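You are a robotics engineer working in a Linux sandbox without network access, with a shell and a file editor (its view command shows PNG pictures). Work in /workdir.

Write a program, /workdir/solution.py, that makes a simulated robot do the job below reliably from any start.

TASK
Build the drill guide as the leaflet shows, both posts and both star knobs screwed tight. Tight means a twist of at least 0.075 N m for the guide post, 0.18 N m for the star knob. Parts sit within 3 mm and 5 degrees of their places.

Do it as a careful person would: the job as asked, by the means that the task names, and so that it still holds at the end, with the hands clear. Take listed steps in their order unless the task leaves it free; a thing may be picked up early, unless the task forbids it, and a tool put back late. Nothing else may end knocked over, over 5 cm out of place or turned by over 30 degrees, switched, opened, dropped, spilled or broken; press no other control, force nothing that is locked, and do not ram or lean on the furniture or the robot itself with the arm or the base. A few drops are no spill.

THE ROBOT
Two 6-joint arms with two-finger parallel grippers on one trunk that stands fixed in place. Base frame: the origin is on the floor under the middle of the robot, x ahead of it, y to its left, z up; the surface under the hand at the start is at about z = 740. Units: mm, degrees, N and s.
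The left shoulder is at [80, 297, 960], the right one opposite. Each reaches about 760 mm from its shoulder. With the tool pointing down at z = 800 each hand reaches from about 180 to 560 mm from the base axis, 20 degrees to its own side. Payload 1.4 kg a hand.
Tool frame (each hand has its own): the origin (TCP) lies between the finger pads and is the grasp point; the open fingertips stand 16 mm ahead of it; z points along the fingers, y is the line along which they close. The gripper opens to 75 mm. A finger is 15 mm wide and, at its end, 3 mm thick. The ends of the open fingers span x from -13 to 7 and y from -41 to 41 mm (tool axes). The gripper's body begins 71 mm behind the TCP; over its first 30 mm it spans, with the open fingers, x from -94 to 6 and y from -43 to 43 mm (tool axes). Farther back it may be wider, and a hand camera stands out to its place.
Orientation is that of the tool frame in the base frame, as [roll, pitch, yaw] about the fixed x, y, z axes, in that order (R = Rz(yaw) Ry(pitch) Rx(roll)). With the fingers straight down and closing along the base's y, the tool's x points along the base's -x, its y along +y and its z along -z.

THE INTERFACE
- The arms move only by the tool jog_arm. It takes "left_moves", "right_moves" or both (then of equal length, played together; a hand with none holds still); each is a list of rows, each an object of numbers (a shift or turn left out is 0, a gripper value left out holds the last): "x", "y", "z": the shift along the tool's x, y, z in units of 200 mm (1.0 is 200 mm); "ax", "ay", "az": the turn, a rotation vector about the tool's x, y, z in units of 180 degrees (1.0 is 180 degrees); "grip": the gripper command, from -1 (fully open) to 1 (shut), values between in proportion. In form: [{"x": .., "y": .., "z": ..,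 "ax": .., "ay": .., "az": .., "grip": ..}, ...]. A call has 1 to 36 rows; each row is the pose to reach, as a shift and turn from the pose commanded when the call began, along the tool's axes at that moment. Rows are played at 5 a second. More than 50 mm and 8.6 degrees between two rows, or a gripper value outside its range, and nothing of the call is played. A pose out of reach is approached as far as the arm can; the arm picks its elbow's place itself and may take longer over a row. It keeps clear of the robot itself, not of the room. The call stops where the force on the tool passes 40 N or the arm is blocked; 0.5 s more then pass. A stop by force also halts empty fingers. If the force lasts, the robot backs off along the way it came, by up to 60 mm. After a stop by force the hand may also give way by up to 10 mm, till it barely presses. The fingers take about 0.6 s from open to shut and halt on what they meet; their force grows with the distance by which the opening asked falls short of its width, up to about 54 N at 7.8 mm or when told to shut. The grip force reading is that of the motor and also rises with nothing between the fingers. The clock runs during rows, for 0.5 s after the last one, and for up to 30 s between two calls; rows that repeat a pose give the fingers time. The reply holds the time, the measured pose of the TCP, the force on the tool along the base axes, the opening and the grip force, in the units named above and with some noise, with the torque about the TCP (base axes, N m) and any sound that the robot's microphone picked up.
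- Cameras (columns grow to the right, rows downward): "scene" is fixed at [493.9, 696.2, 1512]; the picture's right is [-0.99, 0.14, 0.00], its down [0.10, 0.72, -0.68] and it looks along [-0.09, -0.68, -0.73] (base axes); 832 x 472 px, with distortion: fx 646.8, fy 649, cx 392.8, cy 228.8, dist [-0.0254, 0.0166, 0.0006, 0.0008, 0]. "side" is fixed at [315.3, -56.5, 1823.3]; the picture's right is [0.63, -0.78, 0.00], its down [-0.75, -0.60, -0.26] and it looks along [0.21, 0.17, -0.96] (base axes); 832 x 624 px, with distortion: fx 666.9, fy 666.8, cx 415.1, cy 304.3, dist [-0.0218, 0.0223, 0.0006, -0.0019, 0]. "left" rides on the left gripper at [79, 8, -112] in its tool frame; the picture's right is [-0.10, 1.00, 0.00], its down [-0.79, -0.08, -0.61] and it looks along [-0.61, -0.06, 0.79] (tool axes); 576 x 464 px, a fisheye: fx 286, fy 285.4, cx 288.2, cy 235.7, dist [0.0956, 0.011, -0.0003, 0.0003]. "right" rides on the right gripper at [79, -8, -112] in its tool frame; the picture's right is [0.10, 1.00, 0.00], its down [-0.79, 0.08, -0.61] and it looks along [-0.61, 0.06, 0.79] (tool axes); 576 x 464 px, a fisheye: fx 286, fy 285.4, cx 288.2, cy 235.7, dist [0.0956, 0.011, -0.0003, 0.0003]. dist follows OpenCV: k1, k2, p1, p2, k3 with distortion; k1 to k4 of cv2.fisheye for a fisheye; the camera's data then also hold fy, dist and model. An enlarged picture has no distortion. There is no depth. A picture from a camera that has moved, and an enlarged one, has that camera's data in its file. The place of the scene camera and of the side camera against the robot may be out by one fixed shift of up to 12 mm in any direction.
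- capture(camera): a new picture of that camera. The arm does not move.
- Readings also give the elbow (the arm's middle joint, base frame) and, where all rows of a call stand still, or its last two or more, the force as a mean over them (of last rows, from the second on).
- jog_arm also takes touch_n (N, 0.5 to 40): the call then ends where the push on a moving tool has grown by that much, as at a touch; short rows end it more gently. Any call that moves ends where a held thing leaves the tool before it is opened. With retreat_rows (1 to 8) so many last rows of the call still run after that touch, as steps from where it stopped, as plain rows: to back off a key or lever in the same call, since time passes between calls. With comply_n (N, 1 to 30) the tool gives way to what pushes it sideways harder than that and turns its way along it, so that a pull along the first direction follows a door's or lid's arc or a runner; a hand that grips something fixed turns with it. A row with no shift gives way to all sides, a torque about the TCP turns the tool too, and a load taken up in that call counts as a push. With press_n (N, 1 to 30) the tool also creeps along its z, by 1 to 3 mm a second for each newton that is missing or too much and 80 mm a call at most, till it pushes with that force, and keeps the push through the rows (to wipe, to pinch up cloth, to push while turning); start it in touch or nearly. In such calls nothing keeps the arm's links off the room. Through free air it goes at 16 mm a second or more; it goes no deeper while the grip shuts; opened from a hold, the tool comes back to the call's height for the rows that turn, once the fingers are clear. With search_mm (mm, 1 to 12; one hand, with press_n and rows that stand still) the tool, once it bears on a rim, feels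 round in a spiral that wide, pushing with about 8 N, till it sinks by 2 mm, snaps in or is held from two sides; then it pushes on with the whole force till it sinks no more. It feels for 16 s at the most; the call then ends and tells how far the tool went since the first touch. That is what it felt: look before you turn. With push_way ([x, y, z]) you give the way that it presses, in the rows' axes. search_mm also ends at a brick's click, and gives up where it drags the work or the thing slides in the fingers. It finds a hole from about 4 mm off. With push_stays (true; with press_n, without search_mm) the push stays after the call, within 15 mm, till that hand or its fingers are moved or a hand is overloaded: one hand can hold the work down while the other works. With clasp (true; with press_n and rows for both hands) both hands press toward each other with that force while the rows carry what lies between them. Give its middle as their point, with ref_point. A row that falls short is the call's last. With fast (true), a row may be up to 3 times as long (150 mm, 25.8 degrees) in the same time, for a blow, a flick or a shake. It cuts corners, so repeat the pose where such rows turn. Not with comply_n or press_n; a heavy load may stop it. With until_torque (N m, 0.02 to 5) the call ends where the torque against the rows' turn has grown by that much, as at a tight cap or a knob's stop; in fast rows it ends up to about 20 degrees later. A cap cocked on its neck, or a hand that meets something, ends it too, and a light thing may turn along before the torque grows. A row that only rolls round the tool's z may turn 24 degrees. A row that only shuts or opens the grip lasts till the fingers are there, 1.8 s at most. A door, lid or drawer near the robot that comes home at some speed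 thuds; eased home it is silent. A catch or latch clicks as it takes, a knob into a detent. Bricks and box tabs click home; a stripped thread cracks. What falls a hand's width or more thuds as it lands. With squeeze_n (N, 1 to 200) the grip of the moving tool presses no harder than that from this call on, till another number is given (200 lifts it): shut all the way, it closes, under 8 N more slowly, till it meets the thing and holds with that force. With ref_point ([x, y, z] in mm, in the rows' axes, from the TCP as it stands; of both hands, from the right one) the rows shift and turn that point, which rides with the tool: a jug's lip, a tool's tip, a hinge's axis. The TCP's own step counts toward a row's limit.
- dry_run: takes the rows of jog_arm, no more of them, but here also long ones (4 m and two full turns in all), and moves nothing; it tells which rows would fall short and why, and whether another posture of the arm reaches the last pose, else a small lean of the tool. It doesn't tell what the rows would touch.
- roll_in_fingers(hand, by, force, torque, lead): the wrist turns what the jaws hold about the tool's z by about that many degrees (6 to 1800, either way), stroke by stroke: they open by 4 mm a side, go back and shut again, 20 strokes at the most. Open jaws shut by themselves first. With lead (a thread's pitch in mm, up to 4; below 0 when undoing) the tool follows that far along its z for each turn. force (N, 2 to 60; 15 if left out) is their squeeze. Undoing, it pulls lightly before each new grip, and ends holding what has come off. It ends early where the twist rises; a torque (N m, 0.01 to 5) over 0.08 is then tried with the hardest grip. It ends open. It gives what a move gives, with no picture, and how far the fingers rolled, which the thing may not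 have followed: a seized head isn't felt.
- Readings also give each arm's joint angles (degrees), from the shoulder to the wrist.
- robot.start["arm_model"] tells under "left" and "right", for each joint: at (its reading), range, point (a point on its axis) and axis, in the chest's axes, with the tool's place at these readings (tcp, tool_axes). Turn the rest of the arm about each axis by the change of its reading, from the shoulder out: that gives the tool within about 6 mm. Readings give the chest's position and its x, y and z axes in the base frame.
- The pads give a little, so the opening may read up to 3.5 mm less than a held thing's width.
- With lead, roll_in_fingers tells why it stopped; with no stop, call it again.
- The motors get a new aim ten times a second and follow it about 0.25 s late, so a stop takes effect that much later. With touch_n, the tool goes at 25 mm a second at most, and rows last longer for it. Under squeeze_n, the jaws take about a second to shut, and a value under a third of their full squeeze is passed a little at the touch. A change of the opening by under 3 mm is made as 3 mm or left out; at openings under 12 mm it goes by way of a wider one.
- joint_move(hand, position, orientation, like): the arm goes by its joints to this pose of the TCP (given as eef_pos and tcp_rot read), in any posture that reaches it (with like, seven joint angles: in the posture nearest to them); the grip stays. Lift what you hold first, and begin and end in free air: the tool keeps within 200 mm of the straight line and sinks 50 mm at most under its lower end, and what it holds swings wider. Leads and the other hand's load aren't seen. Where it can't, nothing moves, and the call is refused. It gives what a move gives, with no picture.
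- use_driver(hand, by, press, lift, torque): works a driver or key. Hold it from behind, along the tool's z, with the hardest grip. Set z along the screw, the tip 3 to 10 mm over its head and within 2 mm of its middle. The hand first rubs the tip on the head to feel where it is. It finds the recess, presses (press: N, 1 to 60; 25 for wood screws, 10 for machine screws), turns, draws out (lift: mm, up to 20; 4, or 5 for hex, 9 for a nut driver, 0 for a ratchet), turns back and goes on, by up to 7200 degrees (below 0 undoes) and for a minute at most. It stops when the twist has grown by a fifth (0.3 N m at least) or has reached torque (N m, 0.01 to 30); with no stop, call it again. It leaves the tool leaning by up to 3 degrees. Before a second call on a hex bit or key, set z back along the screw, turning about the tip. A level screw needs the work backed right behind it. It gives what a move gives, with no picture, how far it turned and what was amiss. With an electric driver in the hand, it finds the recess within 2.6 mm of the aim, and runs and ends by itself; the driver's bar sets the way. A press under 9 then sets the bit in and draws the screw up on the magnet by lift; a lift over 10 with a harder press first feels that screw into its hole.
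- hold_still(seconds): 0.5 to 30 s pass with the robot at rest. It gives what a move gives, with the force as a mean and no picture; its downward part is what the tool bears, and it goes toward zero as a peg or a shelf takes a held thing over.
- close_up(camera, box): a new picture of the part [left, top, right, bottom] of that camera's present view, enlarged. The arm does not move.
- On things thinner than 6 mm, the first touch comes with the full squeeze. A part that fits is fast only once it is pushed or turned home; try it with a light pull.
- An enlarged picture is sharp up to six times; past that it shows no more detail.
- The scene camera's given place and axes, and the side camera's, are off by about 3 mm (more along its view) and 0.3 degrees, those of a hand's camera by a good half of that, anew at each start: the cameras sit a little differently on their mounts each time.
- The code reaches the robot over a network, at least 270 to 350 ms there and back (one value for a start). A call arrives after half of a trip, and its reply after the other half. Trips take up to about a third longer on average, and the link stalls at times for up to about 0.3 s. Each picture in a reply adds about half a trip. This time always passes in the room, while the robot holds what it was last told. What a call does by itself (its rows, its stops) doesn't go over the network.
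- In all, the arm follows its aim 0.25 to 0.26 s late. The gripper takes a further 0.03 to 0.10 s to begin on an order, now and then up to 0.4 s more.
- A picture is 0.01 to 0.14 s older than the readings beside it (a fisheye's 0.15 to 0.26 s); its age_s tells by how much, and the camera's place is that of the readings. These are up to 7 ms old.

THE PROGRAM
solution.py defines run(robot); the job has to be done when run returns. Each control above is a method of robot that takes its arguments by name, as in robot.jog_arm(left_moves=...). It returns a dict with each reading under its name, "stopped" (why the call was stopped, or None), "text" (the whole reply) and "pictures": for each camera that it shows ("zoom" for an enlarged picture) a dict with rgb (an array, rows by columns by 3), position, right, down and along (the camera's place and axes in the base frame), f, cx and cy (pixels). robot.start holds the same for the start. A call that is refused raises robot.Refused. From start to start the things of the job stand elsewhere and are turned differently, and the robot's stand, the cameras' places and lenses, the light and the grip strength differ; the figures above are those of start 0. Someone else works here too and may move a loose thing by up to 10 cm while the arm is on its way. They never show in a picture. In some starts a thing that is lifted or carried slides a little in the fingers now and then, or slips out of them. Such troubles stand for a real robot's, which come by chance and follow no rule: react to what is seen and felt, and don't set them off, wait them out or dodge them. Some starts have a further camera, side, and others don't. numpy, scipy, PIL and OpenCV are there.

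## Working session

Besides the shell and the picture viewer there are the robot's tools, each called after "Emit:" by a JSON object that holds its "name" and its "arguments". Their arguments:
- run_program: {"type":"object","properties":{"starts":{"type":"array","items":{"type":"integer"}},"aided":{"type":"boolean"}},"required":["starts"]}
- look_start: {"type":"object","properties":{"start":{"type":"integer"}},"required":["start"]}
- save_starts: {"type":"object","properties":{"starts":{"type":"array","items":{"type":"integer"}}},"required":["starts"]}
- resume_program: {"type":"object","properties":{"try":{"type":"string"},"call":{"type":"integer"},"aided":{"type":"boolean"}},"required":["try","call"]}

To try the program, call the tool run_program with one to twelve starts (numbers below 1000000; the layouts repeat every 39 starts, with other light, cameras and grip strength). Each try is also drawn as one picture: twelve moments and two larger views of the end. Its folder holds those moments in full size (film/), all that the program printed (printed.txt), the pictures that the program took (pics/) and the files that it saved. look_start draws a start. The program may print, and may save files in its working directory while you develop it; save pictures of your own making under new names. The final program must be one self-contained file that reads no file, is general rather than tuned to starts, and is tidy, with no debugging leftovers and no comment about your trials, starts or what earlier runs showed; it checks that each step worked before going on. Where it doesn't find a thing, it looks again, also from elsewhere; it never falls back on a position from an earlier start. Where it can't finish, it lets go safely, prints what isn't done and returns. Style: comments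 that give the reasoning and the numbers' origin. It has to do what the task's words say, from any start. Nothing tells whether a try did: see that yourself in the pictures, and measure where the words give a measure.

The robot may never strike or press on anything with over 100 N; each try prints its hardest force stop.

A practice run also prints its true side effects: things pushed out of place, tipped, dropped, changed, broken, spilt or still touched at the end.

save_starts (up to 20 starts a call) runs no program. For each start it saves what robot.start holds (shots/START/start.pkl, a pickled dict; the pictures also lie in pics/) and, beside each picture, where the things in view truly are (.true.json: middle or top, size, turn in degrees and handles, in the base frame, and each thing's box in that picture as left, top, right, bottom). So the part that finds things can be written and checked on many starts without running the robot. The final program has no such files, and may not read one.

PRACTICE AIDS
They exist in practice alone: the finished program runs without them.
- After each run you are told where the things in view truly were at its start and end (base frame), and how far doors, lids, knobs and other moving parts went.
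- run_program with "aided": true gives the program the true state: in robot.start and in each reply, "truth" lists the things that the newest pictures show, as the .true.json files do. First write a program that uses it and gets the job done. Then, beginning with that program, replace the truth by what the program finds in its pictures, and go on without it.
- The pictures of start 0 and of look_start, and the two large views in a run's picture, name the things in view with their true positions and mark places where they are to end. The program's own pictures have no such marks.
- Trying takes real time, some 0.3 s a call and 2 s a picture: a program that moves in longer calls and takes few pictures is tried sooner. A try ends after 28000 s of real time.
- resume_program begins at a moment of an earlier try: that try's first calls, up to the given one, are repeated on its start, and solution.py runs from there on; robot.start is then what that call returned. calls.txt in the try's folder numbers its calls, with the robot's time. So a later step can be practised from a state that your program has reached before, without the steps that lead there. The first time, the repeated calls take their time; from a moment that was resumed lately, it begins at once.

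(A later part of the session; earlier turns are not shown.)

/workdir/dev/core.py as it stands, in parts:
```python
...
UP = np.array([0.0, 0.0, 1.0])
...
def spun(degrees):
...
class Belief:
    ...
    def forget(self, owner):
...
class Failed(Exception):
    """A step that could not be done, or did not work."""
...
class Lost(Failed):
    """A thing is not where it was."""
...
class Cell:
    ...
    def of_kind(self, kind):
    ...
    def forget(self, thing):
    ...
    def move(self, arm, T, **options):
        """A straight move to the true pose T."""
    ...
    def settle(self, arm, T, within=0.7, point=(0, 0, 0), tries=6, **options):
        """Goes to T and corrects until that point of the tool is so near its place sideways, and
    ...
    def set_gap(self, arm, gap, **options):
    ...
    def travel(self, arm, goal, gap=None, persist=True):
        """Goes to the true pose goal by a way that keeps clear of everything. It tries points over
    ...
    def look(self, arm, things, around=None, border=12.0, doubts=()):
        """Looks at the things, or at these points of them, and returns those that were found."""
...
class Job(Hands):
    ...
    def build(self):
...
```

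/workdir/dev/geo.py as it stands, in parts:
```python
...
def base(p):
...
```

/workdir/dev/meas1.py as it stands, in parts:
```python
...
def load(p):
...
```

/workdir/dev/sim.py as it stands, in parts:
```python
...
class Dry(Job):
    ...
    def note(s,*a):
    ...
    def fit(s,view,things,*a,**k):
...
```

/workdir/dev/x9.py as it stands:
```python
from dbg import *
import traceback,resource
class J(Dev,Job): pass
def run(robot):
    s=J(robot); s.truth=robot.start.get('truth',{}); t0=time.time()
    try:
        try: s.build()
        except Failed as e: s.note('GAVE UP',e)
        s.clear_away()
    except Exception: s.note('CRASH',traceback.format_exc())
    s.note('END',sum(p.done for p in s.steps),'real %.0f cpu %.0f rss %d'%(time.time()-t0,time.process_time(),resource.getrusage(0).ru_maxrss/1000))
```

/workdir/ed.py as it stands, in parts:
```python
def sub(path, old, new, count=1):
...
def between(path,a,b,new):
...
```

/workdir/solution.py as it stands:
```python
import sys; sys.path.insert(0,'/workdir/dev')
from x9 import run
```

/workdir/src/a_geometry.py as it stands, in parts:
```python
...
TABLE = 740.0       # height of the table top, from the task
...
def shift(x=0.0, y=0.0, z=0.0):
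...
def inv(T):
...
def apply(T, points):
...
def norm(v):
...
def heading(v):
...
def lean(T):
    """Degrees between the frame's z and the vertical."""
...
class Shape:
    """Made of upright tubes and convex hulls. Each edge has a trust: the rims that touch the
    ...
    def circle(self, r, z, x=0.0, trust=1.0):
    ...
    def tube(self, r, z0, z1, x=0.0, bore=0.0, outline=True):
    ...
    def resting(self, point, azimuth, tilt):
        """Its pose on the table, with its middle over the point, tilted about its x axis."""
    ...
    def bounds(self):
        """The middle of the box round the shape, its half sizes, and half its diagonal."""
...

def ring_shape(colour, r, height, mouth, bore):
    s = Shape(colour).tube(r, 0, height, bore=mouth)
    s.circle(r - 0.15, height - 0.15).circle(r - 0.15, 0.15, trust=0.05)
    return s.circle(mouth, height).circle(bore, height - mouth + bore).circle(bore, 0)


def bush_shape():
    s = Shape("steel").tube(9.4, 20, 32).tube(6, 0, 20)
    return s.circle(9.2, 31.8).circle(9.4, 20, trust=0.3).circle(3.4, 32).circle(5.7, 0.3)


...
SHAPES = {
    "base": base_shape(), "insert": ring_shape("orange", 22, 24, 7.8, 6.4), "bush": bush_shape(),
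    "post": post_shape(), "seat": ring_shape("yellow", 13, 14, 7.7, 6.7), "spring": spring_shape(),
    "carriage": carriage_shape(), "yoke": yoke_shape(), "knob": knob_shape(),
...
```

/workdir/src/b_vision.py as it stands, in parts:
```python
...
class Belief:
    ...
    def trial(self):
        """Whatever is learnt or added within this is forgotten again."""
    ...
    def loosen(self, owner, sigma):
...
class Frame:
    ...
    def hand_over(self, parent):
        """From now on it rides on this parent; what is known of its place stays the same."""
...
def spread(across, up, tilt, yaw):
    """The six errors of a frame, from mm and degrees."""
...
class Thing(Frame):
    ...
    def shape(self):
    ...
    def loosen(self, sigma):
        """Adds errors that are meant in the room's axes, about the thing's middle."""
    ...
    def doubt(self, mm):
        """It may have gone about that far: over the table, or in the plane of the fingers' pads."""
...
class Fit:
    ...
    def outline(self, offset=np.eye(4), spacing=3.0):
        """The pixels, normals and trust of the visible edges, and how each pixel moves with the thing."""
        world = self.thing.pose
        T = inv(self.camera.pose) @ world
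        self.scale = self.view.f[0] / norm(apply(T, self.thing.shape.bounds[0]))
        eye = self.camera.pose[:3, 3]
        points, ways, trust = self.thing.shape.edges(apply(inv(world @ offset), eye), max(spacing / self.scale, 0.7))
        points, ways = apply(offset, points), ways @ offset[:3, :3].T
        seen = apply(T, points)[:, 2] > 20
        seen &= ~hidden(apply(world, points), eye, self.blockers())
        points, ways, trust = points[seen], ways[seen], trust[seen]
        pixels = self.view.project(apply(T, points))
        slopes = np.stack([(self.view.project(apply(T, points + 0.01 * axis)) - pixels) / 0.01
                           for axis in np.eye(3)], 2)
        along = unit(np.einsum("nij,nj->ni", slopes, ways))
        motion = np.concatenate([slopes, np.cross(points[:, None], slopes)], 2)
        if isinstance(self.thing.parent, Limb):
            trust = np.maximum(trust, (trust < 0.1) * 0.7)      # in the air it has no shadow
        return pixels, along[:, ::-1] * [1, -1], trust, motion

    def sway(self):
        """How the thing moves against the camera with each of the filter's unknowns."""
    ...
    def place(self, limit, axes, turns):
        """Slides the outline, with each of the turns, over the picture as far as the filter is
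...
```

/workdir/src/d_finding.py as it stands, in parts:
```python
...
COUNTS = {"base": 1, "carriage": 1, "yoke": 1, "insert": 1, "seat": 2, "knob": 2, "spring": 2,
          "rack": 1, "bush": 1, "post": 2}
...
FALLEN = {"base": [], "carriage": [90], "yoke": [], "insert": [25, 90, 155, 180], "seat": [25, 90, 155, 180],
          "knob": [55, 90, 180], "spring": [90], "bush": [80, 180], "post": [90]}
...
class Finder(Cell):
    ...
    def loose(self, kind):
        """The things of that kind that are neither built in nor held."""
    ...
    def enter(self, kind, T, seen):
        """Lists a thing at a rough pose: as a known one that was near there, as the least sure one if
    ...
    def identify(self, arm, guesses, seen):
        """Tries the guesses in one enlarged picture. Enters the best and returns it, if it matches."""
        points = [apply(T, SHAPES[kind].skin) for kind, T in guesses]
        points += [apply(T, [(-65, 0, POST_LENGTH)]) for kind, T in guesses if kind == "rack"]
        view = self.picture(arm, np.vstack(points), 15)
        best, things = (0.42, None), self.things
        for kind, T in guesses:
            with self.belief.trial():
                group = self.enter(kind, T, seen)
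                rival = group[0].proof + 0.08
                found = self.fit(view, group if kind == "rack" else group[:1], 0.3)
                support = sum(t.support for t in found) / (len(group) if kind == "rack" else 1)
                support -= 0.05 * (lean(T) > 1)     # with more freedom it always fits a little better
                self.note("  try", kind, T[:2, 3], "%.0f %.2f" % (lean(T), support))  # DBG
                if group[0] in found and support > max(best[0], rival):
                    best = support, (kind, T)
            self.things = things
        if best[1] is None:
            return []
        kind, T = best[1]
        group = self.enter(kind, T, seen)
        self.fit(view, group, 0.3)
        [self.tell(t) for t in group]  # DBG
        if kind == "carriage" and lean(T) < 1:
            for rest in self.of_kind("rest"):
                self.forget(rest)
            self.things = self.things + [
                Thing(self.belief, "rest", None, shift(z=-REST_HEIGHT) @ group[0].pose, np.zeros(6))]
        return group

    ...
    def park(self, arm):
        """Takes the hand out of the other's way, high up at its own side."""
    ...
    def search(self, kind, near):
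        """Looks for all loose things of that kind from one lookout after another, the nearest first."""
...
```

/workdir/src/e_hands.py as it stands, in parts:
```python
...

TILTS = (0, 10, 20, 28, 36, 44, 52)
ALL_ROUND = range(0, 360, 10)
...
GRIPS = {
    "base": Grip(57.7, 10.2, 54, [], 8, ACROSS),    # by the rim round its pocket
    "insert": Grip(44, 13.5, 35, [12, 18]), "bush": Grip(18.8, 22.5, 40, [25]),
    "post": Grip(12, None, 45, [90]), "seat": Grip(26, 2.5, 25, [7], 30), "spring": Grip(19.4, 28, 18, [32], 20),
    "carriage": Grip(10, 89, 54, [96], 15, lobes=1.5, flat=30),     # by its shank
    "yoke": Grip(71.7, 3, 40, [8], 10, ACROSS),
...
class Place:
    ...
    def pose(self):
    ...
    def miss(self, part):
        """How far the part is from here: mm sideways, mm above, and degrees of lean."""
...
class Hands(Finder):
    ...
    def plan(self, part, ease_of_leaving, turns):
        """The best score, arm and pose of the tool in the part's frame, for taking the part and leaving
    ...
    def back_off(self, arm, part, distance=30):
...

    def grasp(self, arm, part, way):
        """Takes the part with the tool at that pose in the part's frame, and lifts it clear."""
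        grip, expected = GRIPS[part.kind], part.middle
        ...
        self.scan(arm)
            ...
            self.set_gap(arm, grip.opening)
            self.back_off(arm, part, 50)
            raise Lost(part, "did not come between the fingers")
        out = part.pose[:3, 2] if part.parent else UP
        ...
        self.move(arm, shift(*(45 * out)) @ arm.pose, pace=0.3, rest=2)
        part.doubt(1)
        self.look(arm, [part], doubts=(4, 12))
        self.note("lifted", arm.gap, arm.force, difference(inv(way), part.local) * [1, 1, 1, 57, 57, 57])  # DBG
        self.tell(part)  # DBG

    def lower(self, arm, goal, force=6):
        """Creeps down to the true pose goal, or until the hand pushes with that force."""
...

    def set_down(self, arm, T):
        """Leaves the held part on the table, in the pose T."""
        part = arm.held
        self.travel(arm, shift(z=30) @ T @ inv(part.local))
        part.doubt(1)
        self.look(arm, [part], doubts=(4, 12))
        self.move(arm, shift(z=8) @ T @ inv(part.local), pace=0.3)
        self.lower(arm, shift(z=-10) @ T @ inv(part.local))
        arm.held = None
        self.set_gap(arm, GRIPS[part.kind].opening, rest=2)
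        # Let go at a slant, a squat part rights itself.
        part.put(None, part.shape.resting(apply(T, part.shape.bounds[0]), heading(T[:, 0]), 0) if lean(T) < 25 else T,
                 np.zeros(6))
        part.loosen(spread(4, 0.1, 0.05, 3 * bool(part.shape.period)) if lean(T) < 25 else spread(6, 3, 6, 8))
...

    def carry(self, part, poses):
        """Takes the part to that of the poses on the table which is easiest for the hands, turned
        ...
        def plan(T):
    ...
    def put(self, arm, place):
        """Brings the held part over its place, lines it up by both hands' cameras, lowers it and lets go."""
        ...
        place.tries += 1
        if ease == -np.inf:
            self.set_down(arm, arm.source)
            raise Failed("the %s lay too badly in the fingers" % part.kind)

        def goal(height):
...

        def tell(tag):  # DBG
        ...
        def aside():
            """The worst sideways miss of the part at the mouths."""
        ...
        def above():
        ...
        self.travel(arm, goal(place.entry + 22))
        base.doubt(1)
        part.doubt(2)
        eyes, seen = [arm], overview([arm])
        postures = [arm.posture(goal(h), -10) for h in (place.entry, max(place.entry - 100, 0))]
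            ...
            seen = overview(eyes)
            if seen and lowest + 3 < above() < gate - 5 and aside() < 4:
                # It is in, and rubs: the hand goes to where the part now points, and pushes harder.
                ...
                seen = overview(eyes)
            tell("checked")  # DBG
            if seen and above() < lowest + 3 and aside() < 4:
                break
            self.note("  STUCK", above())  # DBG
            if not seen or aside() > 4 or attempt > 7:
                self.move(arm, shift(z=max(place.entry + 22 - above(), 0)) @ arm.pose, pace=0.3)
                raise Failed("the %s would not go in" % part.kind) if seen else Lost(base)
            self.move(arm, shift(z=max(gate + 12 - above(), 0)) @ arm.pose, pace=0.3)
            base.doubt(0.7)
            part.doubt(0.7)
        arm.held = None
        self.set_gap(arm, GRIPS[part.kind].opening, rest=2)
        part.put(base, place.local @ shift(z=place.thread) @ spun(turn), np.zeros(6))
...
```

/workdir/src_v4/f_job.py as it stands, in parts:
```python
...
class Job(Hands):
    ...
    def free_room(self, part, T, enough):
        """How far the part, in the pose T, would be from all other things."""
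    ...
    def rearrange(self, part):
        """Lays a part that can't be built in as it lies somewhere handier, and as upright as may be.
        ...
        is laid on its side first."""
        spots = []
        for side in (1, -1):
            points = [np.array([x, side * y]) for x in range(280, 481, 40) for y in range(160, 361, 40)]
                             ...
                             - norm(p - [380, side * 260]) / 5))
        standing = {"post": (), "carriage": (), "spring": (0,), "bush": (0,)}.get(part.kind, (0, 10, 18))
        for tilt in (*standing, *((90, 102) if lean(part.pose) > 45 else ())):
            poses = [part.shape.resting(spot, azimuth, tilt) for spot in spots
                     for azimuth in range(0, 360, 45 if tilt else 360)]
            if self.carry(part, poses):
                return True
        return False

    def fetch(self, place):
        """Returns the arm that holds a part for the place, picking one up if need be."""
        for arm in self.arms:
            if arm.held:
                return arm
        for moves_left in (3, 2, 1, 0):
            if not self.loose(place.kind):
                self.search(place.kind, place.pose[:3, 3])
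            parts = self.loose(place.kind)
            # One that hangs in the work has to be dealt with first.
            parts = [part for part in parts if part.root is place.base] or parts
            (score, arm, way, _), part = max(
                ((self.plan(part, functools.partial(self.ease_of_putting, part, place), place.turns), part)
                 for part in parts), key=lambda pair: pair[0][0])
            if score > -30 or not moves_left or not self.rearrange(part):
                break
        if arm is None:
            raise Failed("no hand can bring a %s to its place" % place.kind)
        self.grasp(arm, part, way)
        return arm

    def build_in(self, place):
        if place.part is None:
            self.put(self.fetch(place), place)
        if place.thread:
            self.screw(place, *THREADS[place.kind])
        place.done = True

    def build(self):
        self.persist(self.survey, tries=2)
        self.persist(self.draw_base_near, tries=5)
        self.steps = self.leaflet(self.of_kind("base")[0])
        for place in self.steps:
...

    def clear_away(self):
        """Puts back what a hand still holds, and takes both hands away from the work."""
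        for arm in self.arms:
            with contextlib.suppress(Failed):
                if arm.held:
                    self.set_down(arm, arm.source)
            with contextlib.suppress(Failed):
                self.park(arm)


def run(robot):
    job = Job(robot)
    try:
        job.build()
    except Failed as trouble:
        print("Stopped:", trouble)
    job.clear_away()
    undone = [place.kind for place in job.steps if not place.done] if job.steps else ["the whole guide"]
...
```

View /workdir/pics/m.png

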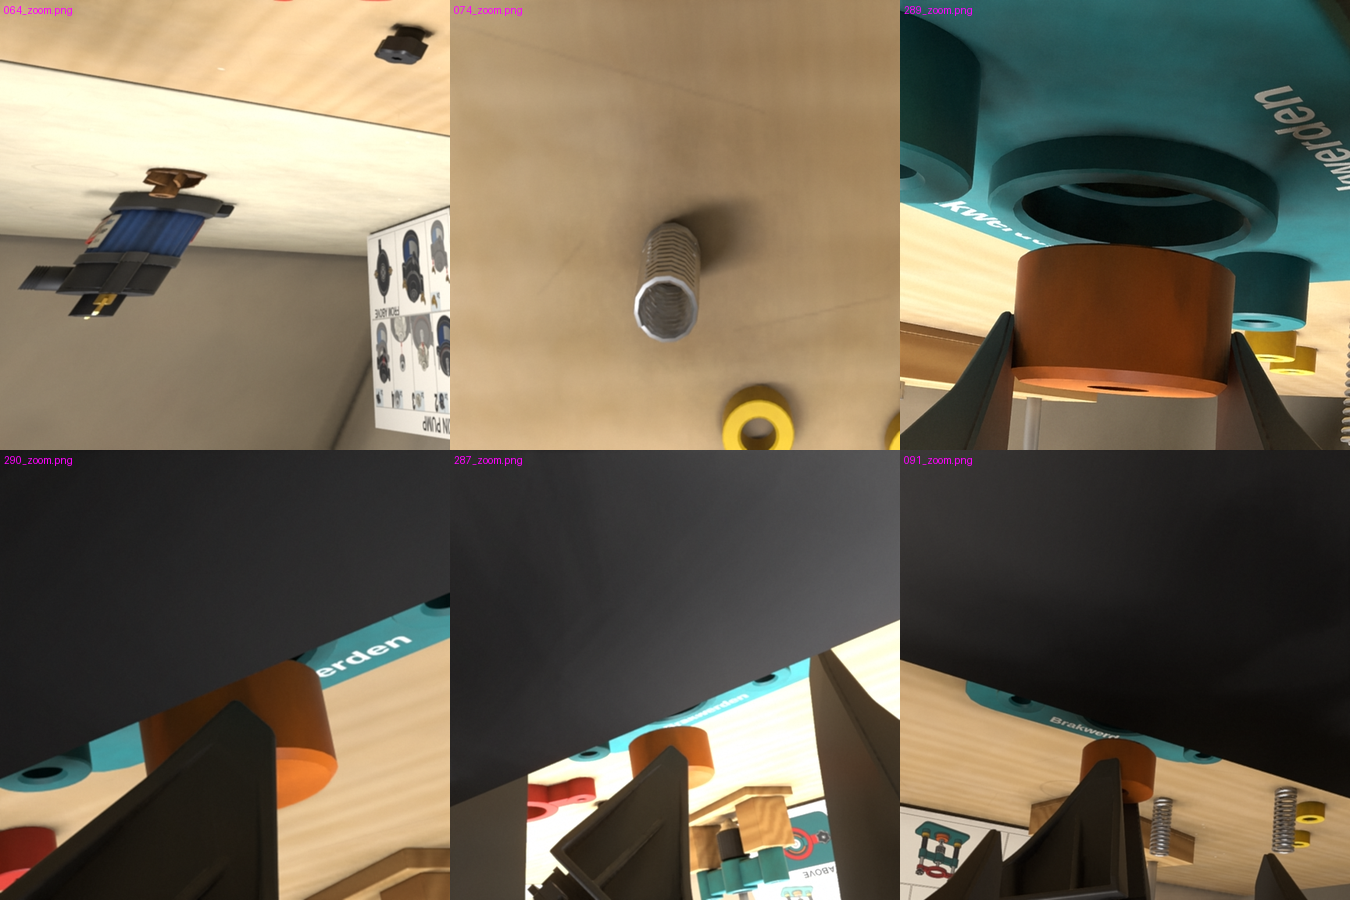

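```bash
cd /workdir; cat > /tmp/e4.py <<'E'
import sys; sys.path.insert(0,'/workdir')
from ed import *
F='a_geometry.py'
between(F,'def ring_shape(','def bush_shape','''def ring_shape(colour, r, height, mouth, bore, bevel):
    """The bore is chamfered on top, and the outer rim may be below."""
    s = Shape(colour).tube(r, 0, height, bore=mouth)
    s.circle(r - 0.15, height - 0.15).circle(r - 0.1, bevel, trust=0.05).circle(r - bevel, 0, trust=0.05)
    return s.circle(mouth, height).circle(bore, height - mouth + bore).circle(bore, 0)


''')
sub(F,'ring_shape("orange", 22, 24, 7.8, 6.4)','ring_shape("orange", 22, 24, 7.8, 6.4, 1.2)')
sub(F,'ring_shape("yellow", 13, 14, 7.7, 6.7)','ring_shape("yellow", 13, 14, 7.7, 6.7, 0.15)')
F='b_vision.py'
sub(F,'''        if isinstance(self.thing.parent, Limb):
            trust = np.maximum(trust, (trust < 0.1) * 0.7)      # in the air it has no shadow
''','''        if isinstance(self.thing.parent, Limb):
            trust = np.where(trust < 0.1, 0.7, trust)       # in the air it has no shadow
        elif lean(world) > 45:      # fallen over, it touches the table elsewhere
            trust = np.where(apply(world, points)[:, 2] < TABLE + 2, 0.05, np.where(trust < 0.1, 1, trust))
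''')
F='d_finding.py'
between(F,'        best, things = (0.42, None)','        kind, T = best[1]','''        best, things = (0, None), self.things
        for kind, T in guesses:
            # With more freedom a fallen thing fits a little better, and only a dropped one is likely to lie.
            dropped = len(self.of_kind(kind)) < COUNTS[kind]
            handicap = 0.05 * (lean(T) > 1) + 0.15 * (lean(T) > 1 and not dropped)
            with self.belief.trial():
                group = self.enter(kind, T, seen)
                least = max(0.42, group[0].proof + 0.08)
                found = self.fit(view, group if kind == "rack" else group[:1], 0.3)
                support = sum(t.support for t in found) / (len(group) if kind == "rack" else 1)
                self.note("  try", kind, T[:2, 3], "%.0f %.2f" % (lean(T), support))  # DBG
                if group[0] in found and support > max(least, best[0] + handicap):
                    best = support - handicap, (kind, T)
            self.things = things
        if best[1] is None:
            return []
''')
F='e_hands.py'
sub(F,'TILTS = (0, 10, 20, 28, 36, 44, 52)','TILTS = (0, 10, 20, 28, 36, 44, 52, 60)')
sub(F,'''    def grasp(self, arm, part, way):''','''    def check_hold(self, arm):
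        """Measures anew how the part lies in the fingers, where it may have slid. False if it can't be seen."""
        arm.held.doubt(1.5)
        return bool(self.look(arm, [arm.held], border=20, doubts=(4, 12)))

    def release(self, arm):
        part, arm.held = arm.held, None
        self.set_gap(arm, GRIPS[part.kind].opening, rest=2)

    def grasp(self, arm, part, way):''')
sub(F,'''        part.doubt(1)
        self.look(arm, [part], doubts=(4, 12))
        self.note("lifted"''','''        self.check_hold(arm)
        self.note("lifted"''')
between(F,'    def set_down(self, arm, T):','        self.back_off(arm, part, 50)\n        if not self.look(arm, [part], border=25, doubts=(8,))','''    def set_down(self, arm, T):
        """Leaves the held part in the pose T, on the table or on what it was taken from."""
        part = arm.held
        self.travel(arm, shift(z=32) @ T @ inv(part.local))
        self.check_hold(arm)
        self.settle(arm, shift(z=32) @ T @ inv(part.local), pace=0.3, tries=2)
        self.lower(arm, shift(z=-10) @ T @ inv(part.local))
        self.release(arm)
        if 3 < lean(T) < 25:    # let go at a slant, a squat part rights itself
            T = part.shape.resting(apply(T, part.shape.bounds[0]), heading(T[:, 0]), 0)
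        part.put(None, T, np.zeros(6))
        part.loosen(spread(4, 0.1, 0.05, 3 * bool(part.shape.period)) if lean(T) < 25 else spread(6, 1, 1.5, 8))
''')
sub(F,'''        if ease == -np.inf:
            self.set_down(arm, arm.source)''','''        if ease == -np.inf or (place.tries > 2 and part.missed):
            self.set_down(arm, arm.source)''')
sub(F,'''        base.doubt(1)
        part.doubt(2)
        eyes, seen''','''        if not self.check_hold(arm):
            raise Failed("the %s can't be made out in the fingers" % part.kind)
        base.doubt(1)
        eyes, seen''')
between(F,'            if seen and lowest + 3 < above() < gate - 5','            self.note("  STUCK"','''            tell("checked")  # DBG
            if (seen and not gates[1:] and above() < max(gate - 5, (gate + lowest) / 2)
                    and aside() < 4 and place.miss(part)[2] < 4):
                if above() > lowest + 3:
                    # It is in, and rubs: the hand goes to where the part now points, and pushes harder.
                    # What is still short of home after that slides there once it is let go.
                    self.note("  RUBS", above())  # DBG
                    self.move(arm, goal(above()), pace=0.3)
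                    self.lower(arm, goal(lowest - 8), 10)
                    tell("pushed")  # DBG
                break
''')
sub(F,'''        arm.held = None
        self.set_gap(arm, GRIPS[part.kind].opening, rest=2)
        part.put(base,''','''        self.release(arm)
        part.put(base,''')
F='f_job.py'
between(F,'        spots = []\n','    def build_in','''        standing = {"post": (), "carriage": (), "spring": (0,), "bush": (0,)}.get(part.kind, (0, 10, 18))
        lying = [tilt for tilt in FALLEN[part.kind] if abs(tilt - 90) < 20 and lean(part.pose) > 45]
        spots = {}
        for arm in self.arms:
            side = np.sign(arm.shoulder[1])
            points = [np.array([x, side * y]) for x in range(280, 481, 40) for y in range(160, 361, 40)]
            spots[arm] = max(points, key=lambda p: self.free_room(part, part.shape.resting(p, 0, 0), 90)
                             - norm(p - [400, side * 260]) / 5)
        for tilt in (*standing, *lying):
            # A lying part is best taken with its top towards the arm.
            turns = (0,) if tilt == 0 else range(0, 360, 45) if tilt in standing else (60, 90, 120)
            poses = [part.shape.resting(spot, heading(arm.shoulder[:2] - spot) + turn, tilt)
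                     for arm, spot in spots.items() for turn in turns]
            if self.carry(part, poses):
                return True
        return False

    def fetch(self, place):
        """Returns the arm that holds a part for the place, picking one up if need be."""
        for arm in self.arms:
            if arm.held:
                return arm
        # A part is laid elsewhere once if the hold on it would be very poor, and again if there is none.
        for least in (-30, -np.inf, None):
            if not self.loose(place.kind):
                self.search(place.kind, place.pose[:3, 3])
            parts = self.loose(place.kind)
            # One that hangs in the work has to be dealt with first.
            parts = [part for part in parts if part.root is place.base] or parts
            (score, arm, way, _), part = max(
                ((self.plan(part, functools.partial(self.ease_of_putting, part, place), place.turns), part)
                 for part in parts), key=lambda pair: pair[0][0])
            if least is None or score > least or not self.rearrange(part):
                break
        if arm is None:
            raise Lost(part, "can't be brought to its place from where it seems to be")
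        self.grasp(arm, part, way)
        return arm

''')
between(F,'    def clear_away','def run','''    def clear_away(self):
        """Puts back what a hand still holds, or else sets it down where it is, and takes both hands away."""
        for arm in self.arms:
            with contextlib.suppress(Failed):
                if arm.held:
                    self.set_down(arm, arm.source)
            with contextlib.suppress(Failed):
                if part := arm.held:
                    self.lower(arm, shift(z=TABLE - arm.pose[2, 3]) @ arm.pose)
                    self.release(arm)
                    part.hand_over(None)
                    self.back_off(arm, part, 50)
            with contextlib.suppress(Failed):
                self.park(arm)


''')
E
python3 /tmp/e4.py && ./build.sh && cd dev && (python3 sim.py 28 0 12 & python3 sim.py 11 13 8; wait)
```

```text
11 ok 21s 360,0,90 r-1/10 |in l-1/10 v3 |bu l-7/28 v3 |po l-2/28 l-1/20 v3 sr10/160 v-1 |po l-3/28 v2 sl10/160 v1 |se l-1/28 l-1/28 v4 |se l-1/28 v4 |sp l-1/20 l-1/20 v4 |sp l-1/20 v4 |ca r-12/36 v4 |yo r-2/10 v4 |kn r-1/20 r-1/20 v4 sl10/160 v2 |kn r-0/10 v4 sr10/160 v-0
28 ok 22s 360,0,90 r-0/10 |in l-1/20 v3 |bu l-25/60 v4 |po l-12/44 l-6/36 v3 sr10/160 v-1 |po l-8/44 v2 sl10/160 v1 |se l-1/28 l-1/28 v4 |se l-1/28 v3 |sp l-1/20 l-1/20 v4 |sp l-1/20 v4 |ca r-12/44 v1 |yo r-1/10 v4 |kn r-1/20 r-1/20 v4 sl10/160 v2 |kn r-1/10 v4 sr10/160 v-0
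13 ok 20s 340,-60,90 |in l-1/10 v3 |bu l-6/28 v4 |po l-6/36 l-5/36 v4 sl10/160 v-1 |po l-6/36 v3 sr10/160 v-2 |se l-1/36 l-1/28 v4 |se l-1/36 v4 |sp l-0/20 l-1/20 v4 |sp l-3/36 v4 |ca r-4/28 v4 |yo r-3/10 v4 |kn r-2/20 r-1/20 v4 sl20/140 v2 |kn r-1/10 v4 sr10/160 v-2
0 ok 22s 360,0,90 l-2/20 |in l-1/10 v2 |bu l-12/44 v3 |po l-8/44 l-9/44 v3 sr10/160 v-1 |po l-9/44 v2 sl10/160 v1 |se l-1/28 l-1/28 v4 |se l-1/28 v4 |sp l-1/20 l-1/20 v4 |sp l-1/20 v4 |ca r-13/52 v3 |yo r-0/10 v4 |kn r-1/20 r-1/20 v4 sl10/160 v2 |kn r-1/10 v4 sr10/160 v-0
8 ok 19s 360,20,90 l-1/10 |in l-1/10 v3 |bu l-8/28 v3 |po l-3/28 l-3/28 v4 sl10/160 v1 |po l-3/28 v2 sr10/160 v-1 |se l-1/28 l-1/28 v4 |se l-1/28 v3 |sp l-1/20 l-1/20 v4 |sp l-1/20 v4 |ca r-6/36 v3 |yo r-2/20 v4 |kn r-2/20 r-3/20 v4 sl10/160 v2 |kn r-2/20 v4 sr10/160 v-0
12 ok 21s 340,-20,90 r-0/10 |in l-0/10 v1 |bu l-8/36 v2 |po l-9/44 l-9/44 v2 sr10/160 v1 |po l-9/44 v2 sr10/160 v-1 |se l-1/28 l-0/28 v4 |se l-1/28 v3 |sp l-1/20 l-1/20 v4 |sp l-1/28 v4 |ca r-14/44 v1 |yo r-1/10 v4 |kn r-2/20 r-1/20 v4 sl10/160 v1 |kn r-2/20 v4 sr10/160 v-0
```

```bash
cd /workdir; cat > dev/x12.py <<'E'
"""Whole job; practises recovery by letting parts go on the way, or by spoiling the believed place of a thing."""
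from dbg import *
import traceback,resource,json
class J(Dev,Job):
    def setup(s):
        n=os.path.basename(os.getcwd()).split('start')[1]
        s.todo=list(json.load(open('/workdir/dev/troubles.json')).get(n,[])); s.rng=np.random.default_rng(int(n)); s.note('TROUBLES',*s.todo)
    def jog(s,arm,aims,gap=None,**o):
        aims=list(aims)
        if arm.held and len(aims)>3 and 'drop '+arm.held.kind in s.todo:
            s.todo.remove('drop '+arm.held.kind); k=s.rng.integers(1,len(aims)-1)
            super().jog(arm,aims[:k],gap,**o); part,arm.held=arm.held,None
            s.note('INJECT drop',part.kind,part.middle); lost=Lost(part,'was dropped'); s.forget(part)
            super().jog(arm,aims[k:k+2],75); super().jog(arm,[arm.aim],75,rest=8)
            raise lost
        return super().jog(arm,aims,gap,**o)
    def build_in(s,place):
        for t in list(s.todo):
            w=t.split()
            if w[0]=='shift' and w[2]==place.kind:
                s.todo.remove(t); th=s.of_kind(w[1])[0]; a=s.rng.uniform(0,6.28); d=float(w[3])
                th.local=shift(d*np.cos(a),d*np.sin(a))@th.local@spun(s.rng.uniform(-10,10)); s.note('INJECT',t,th.middle)
        super().build_in(place)
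def run(robot):
    s=J(robot); s.truth=robot.start.get('truth',{}); t0=time.time(); s.setup()
    try:
        try: s.build()
        except Failed as e: s.note('GAVE UP',e)
        s.clear_away()
    except Exception: s.note('CRASH',traceback.format_exc())
    s.note('END',sum(p.done for p in s.steps),'real %.0f cpu %.0f rss %d'%(time.time()-t0,time.process_time(),resource.getrusage(0).ru_maxrss/1000))
E
echo '{"15":["drop seat","drop knob"],"17":["drop insert","drop spring","shift base yoke 60"],"20":["shift rack bush 50","drop post","drop yoke"]}' > dev/troubles.json
sed -i 's/^from x[0-9]* import run/from x12 import run/' solution.py; cat solution.py; cat > st.sh <<'E'
#!/bin/bash
# st.sh RUN : one line per start
for d in /workdir/runs/$1_start*; do echo -n "${d##*start}: "; awk '/=====/{k=substr($4,1,4)} /CAUGHT|RUBS|STUCK/{printf "%s:%s%s ", k, $3, ($4!="")?"("int($4)")":""} /FAILED|GAVE|CRASH|INJECT|END|no viewpoint/{c=$1; $1=$2=""; gsub(/FAILED|the /,""); gsub(/ +/," "); printf "[%s%s] ", c, substr($0,1,48)} {l=$1} END{print k}' $d/log.txt | cut -c1-${2:-420}; done
E
chmod +x st.sh; df -h /workdir | tail -1; du -sh runs
```

```text
import sys; sys.path.insert(0,'/workdir/dev')
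from x12 import run
/dev/vda        252G  4.4G   77G   6% /
2.7G	runs
```

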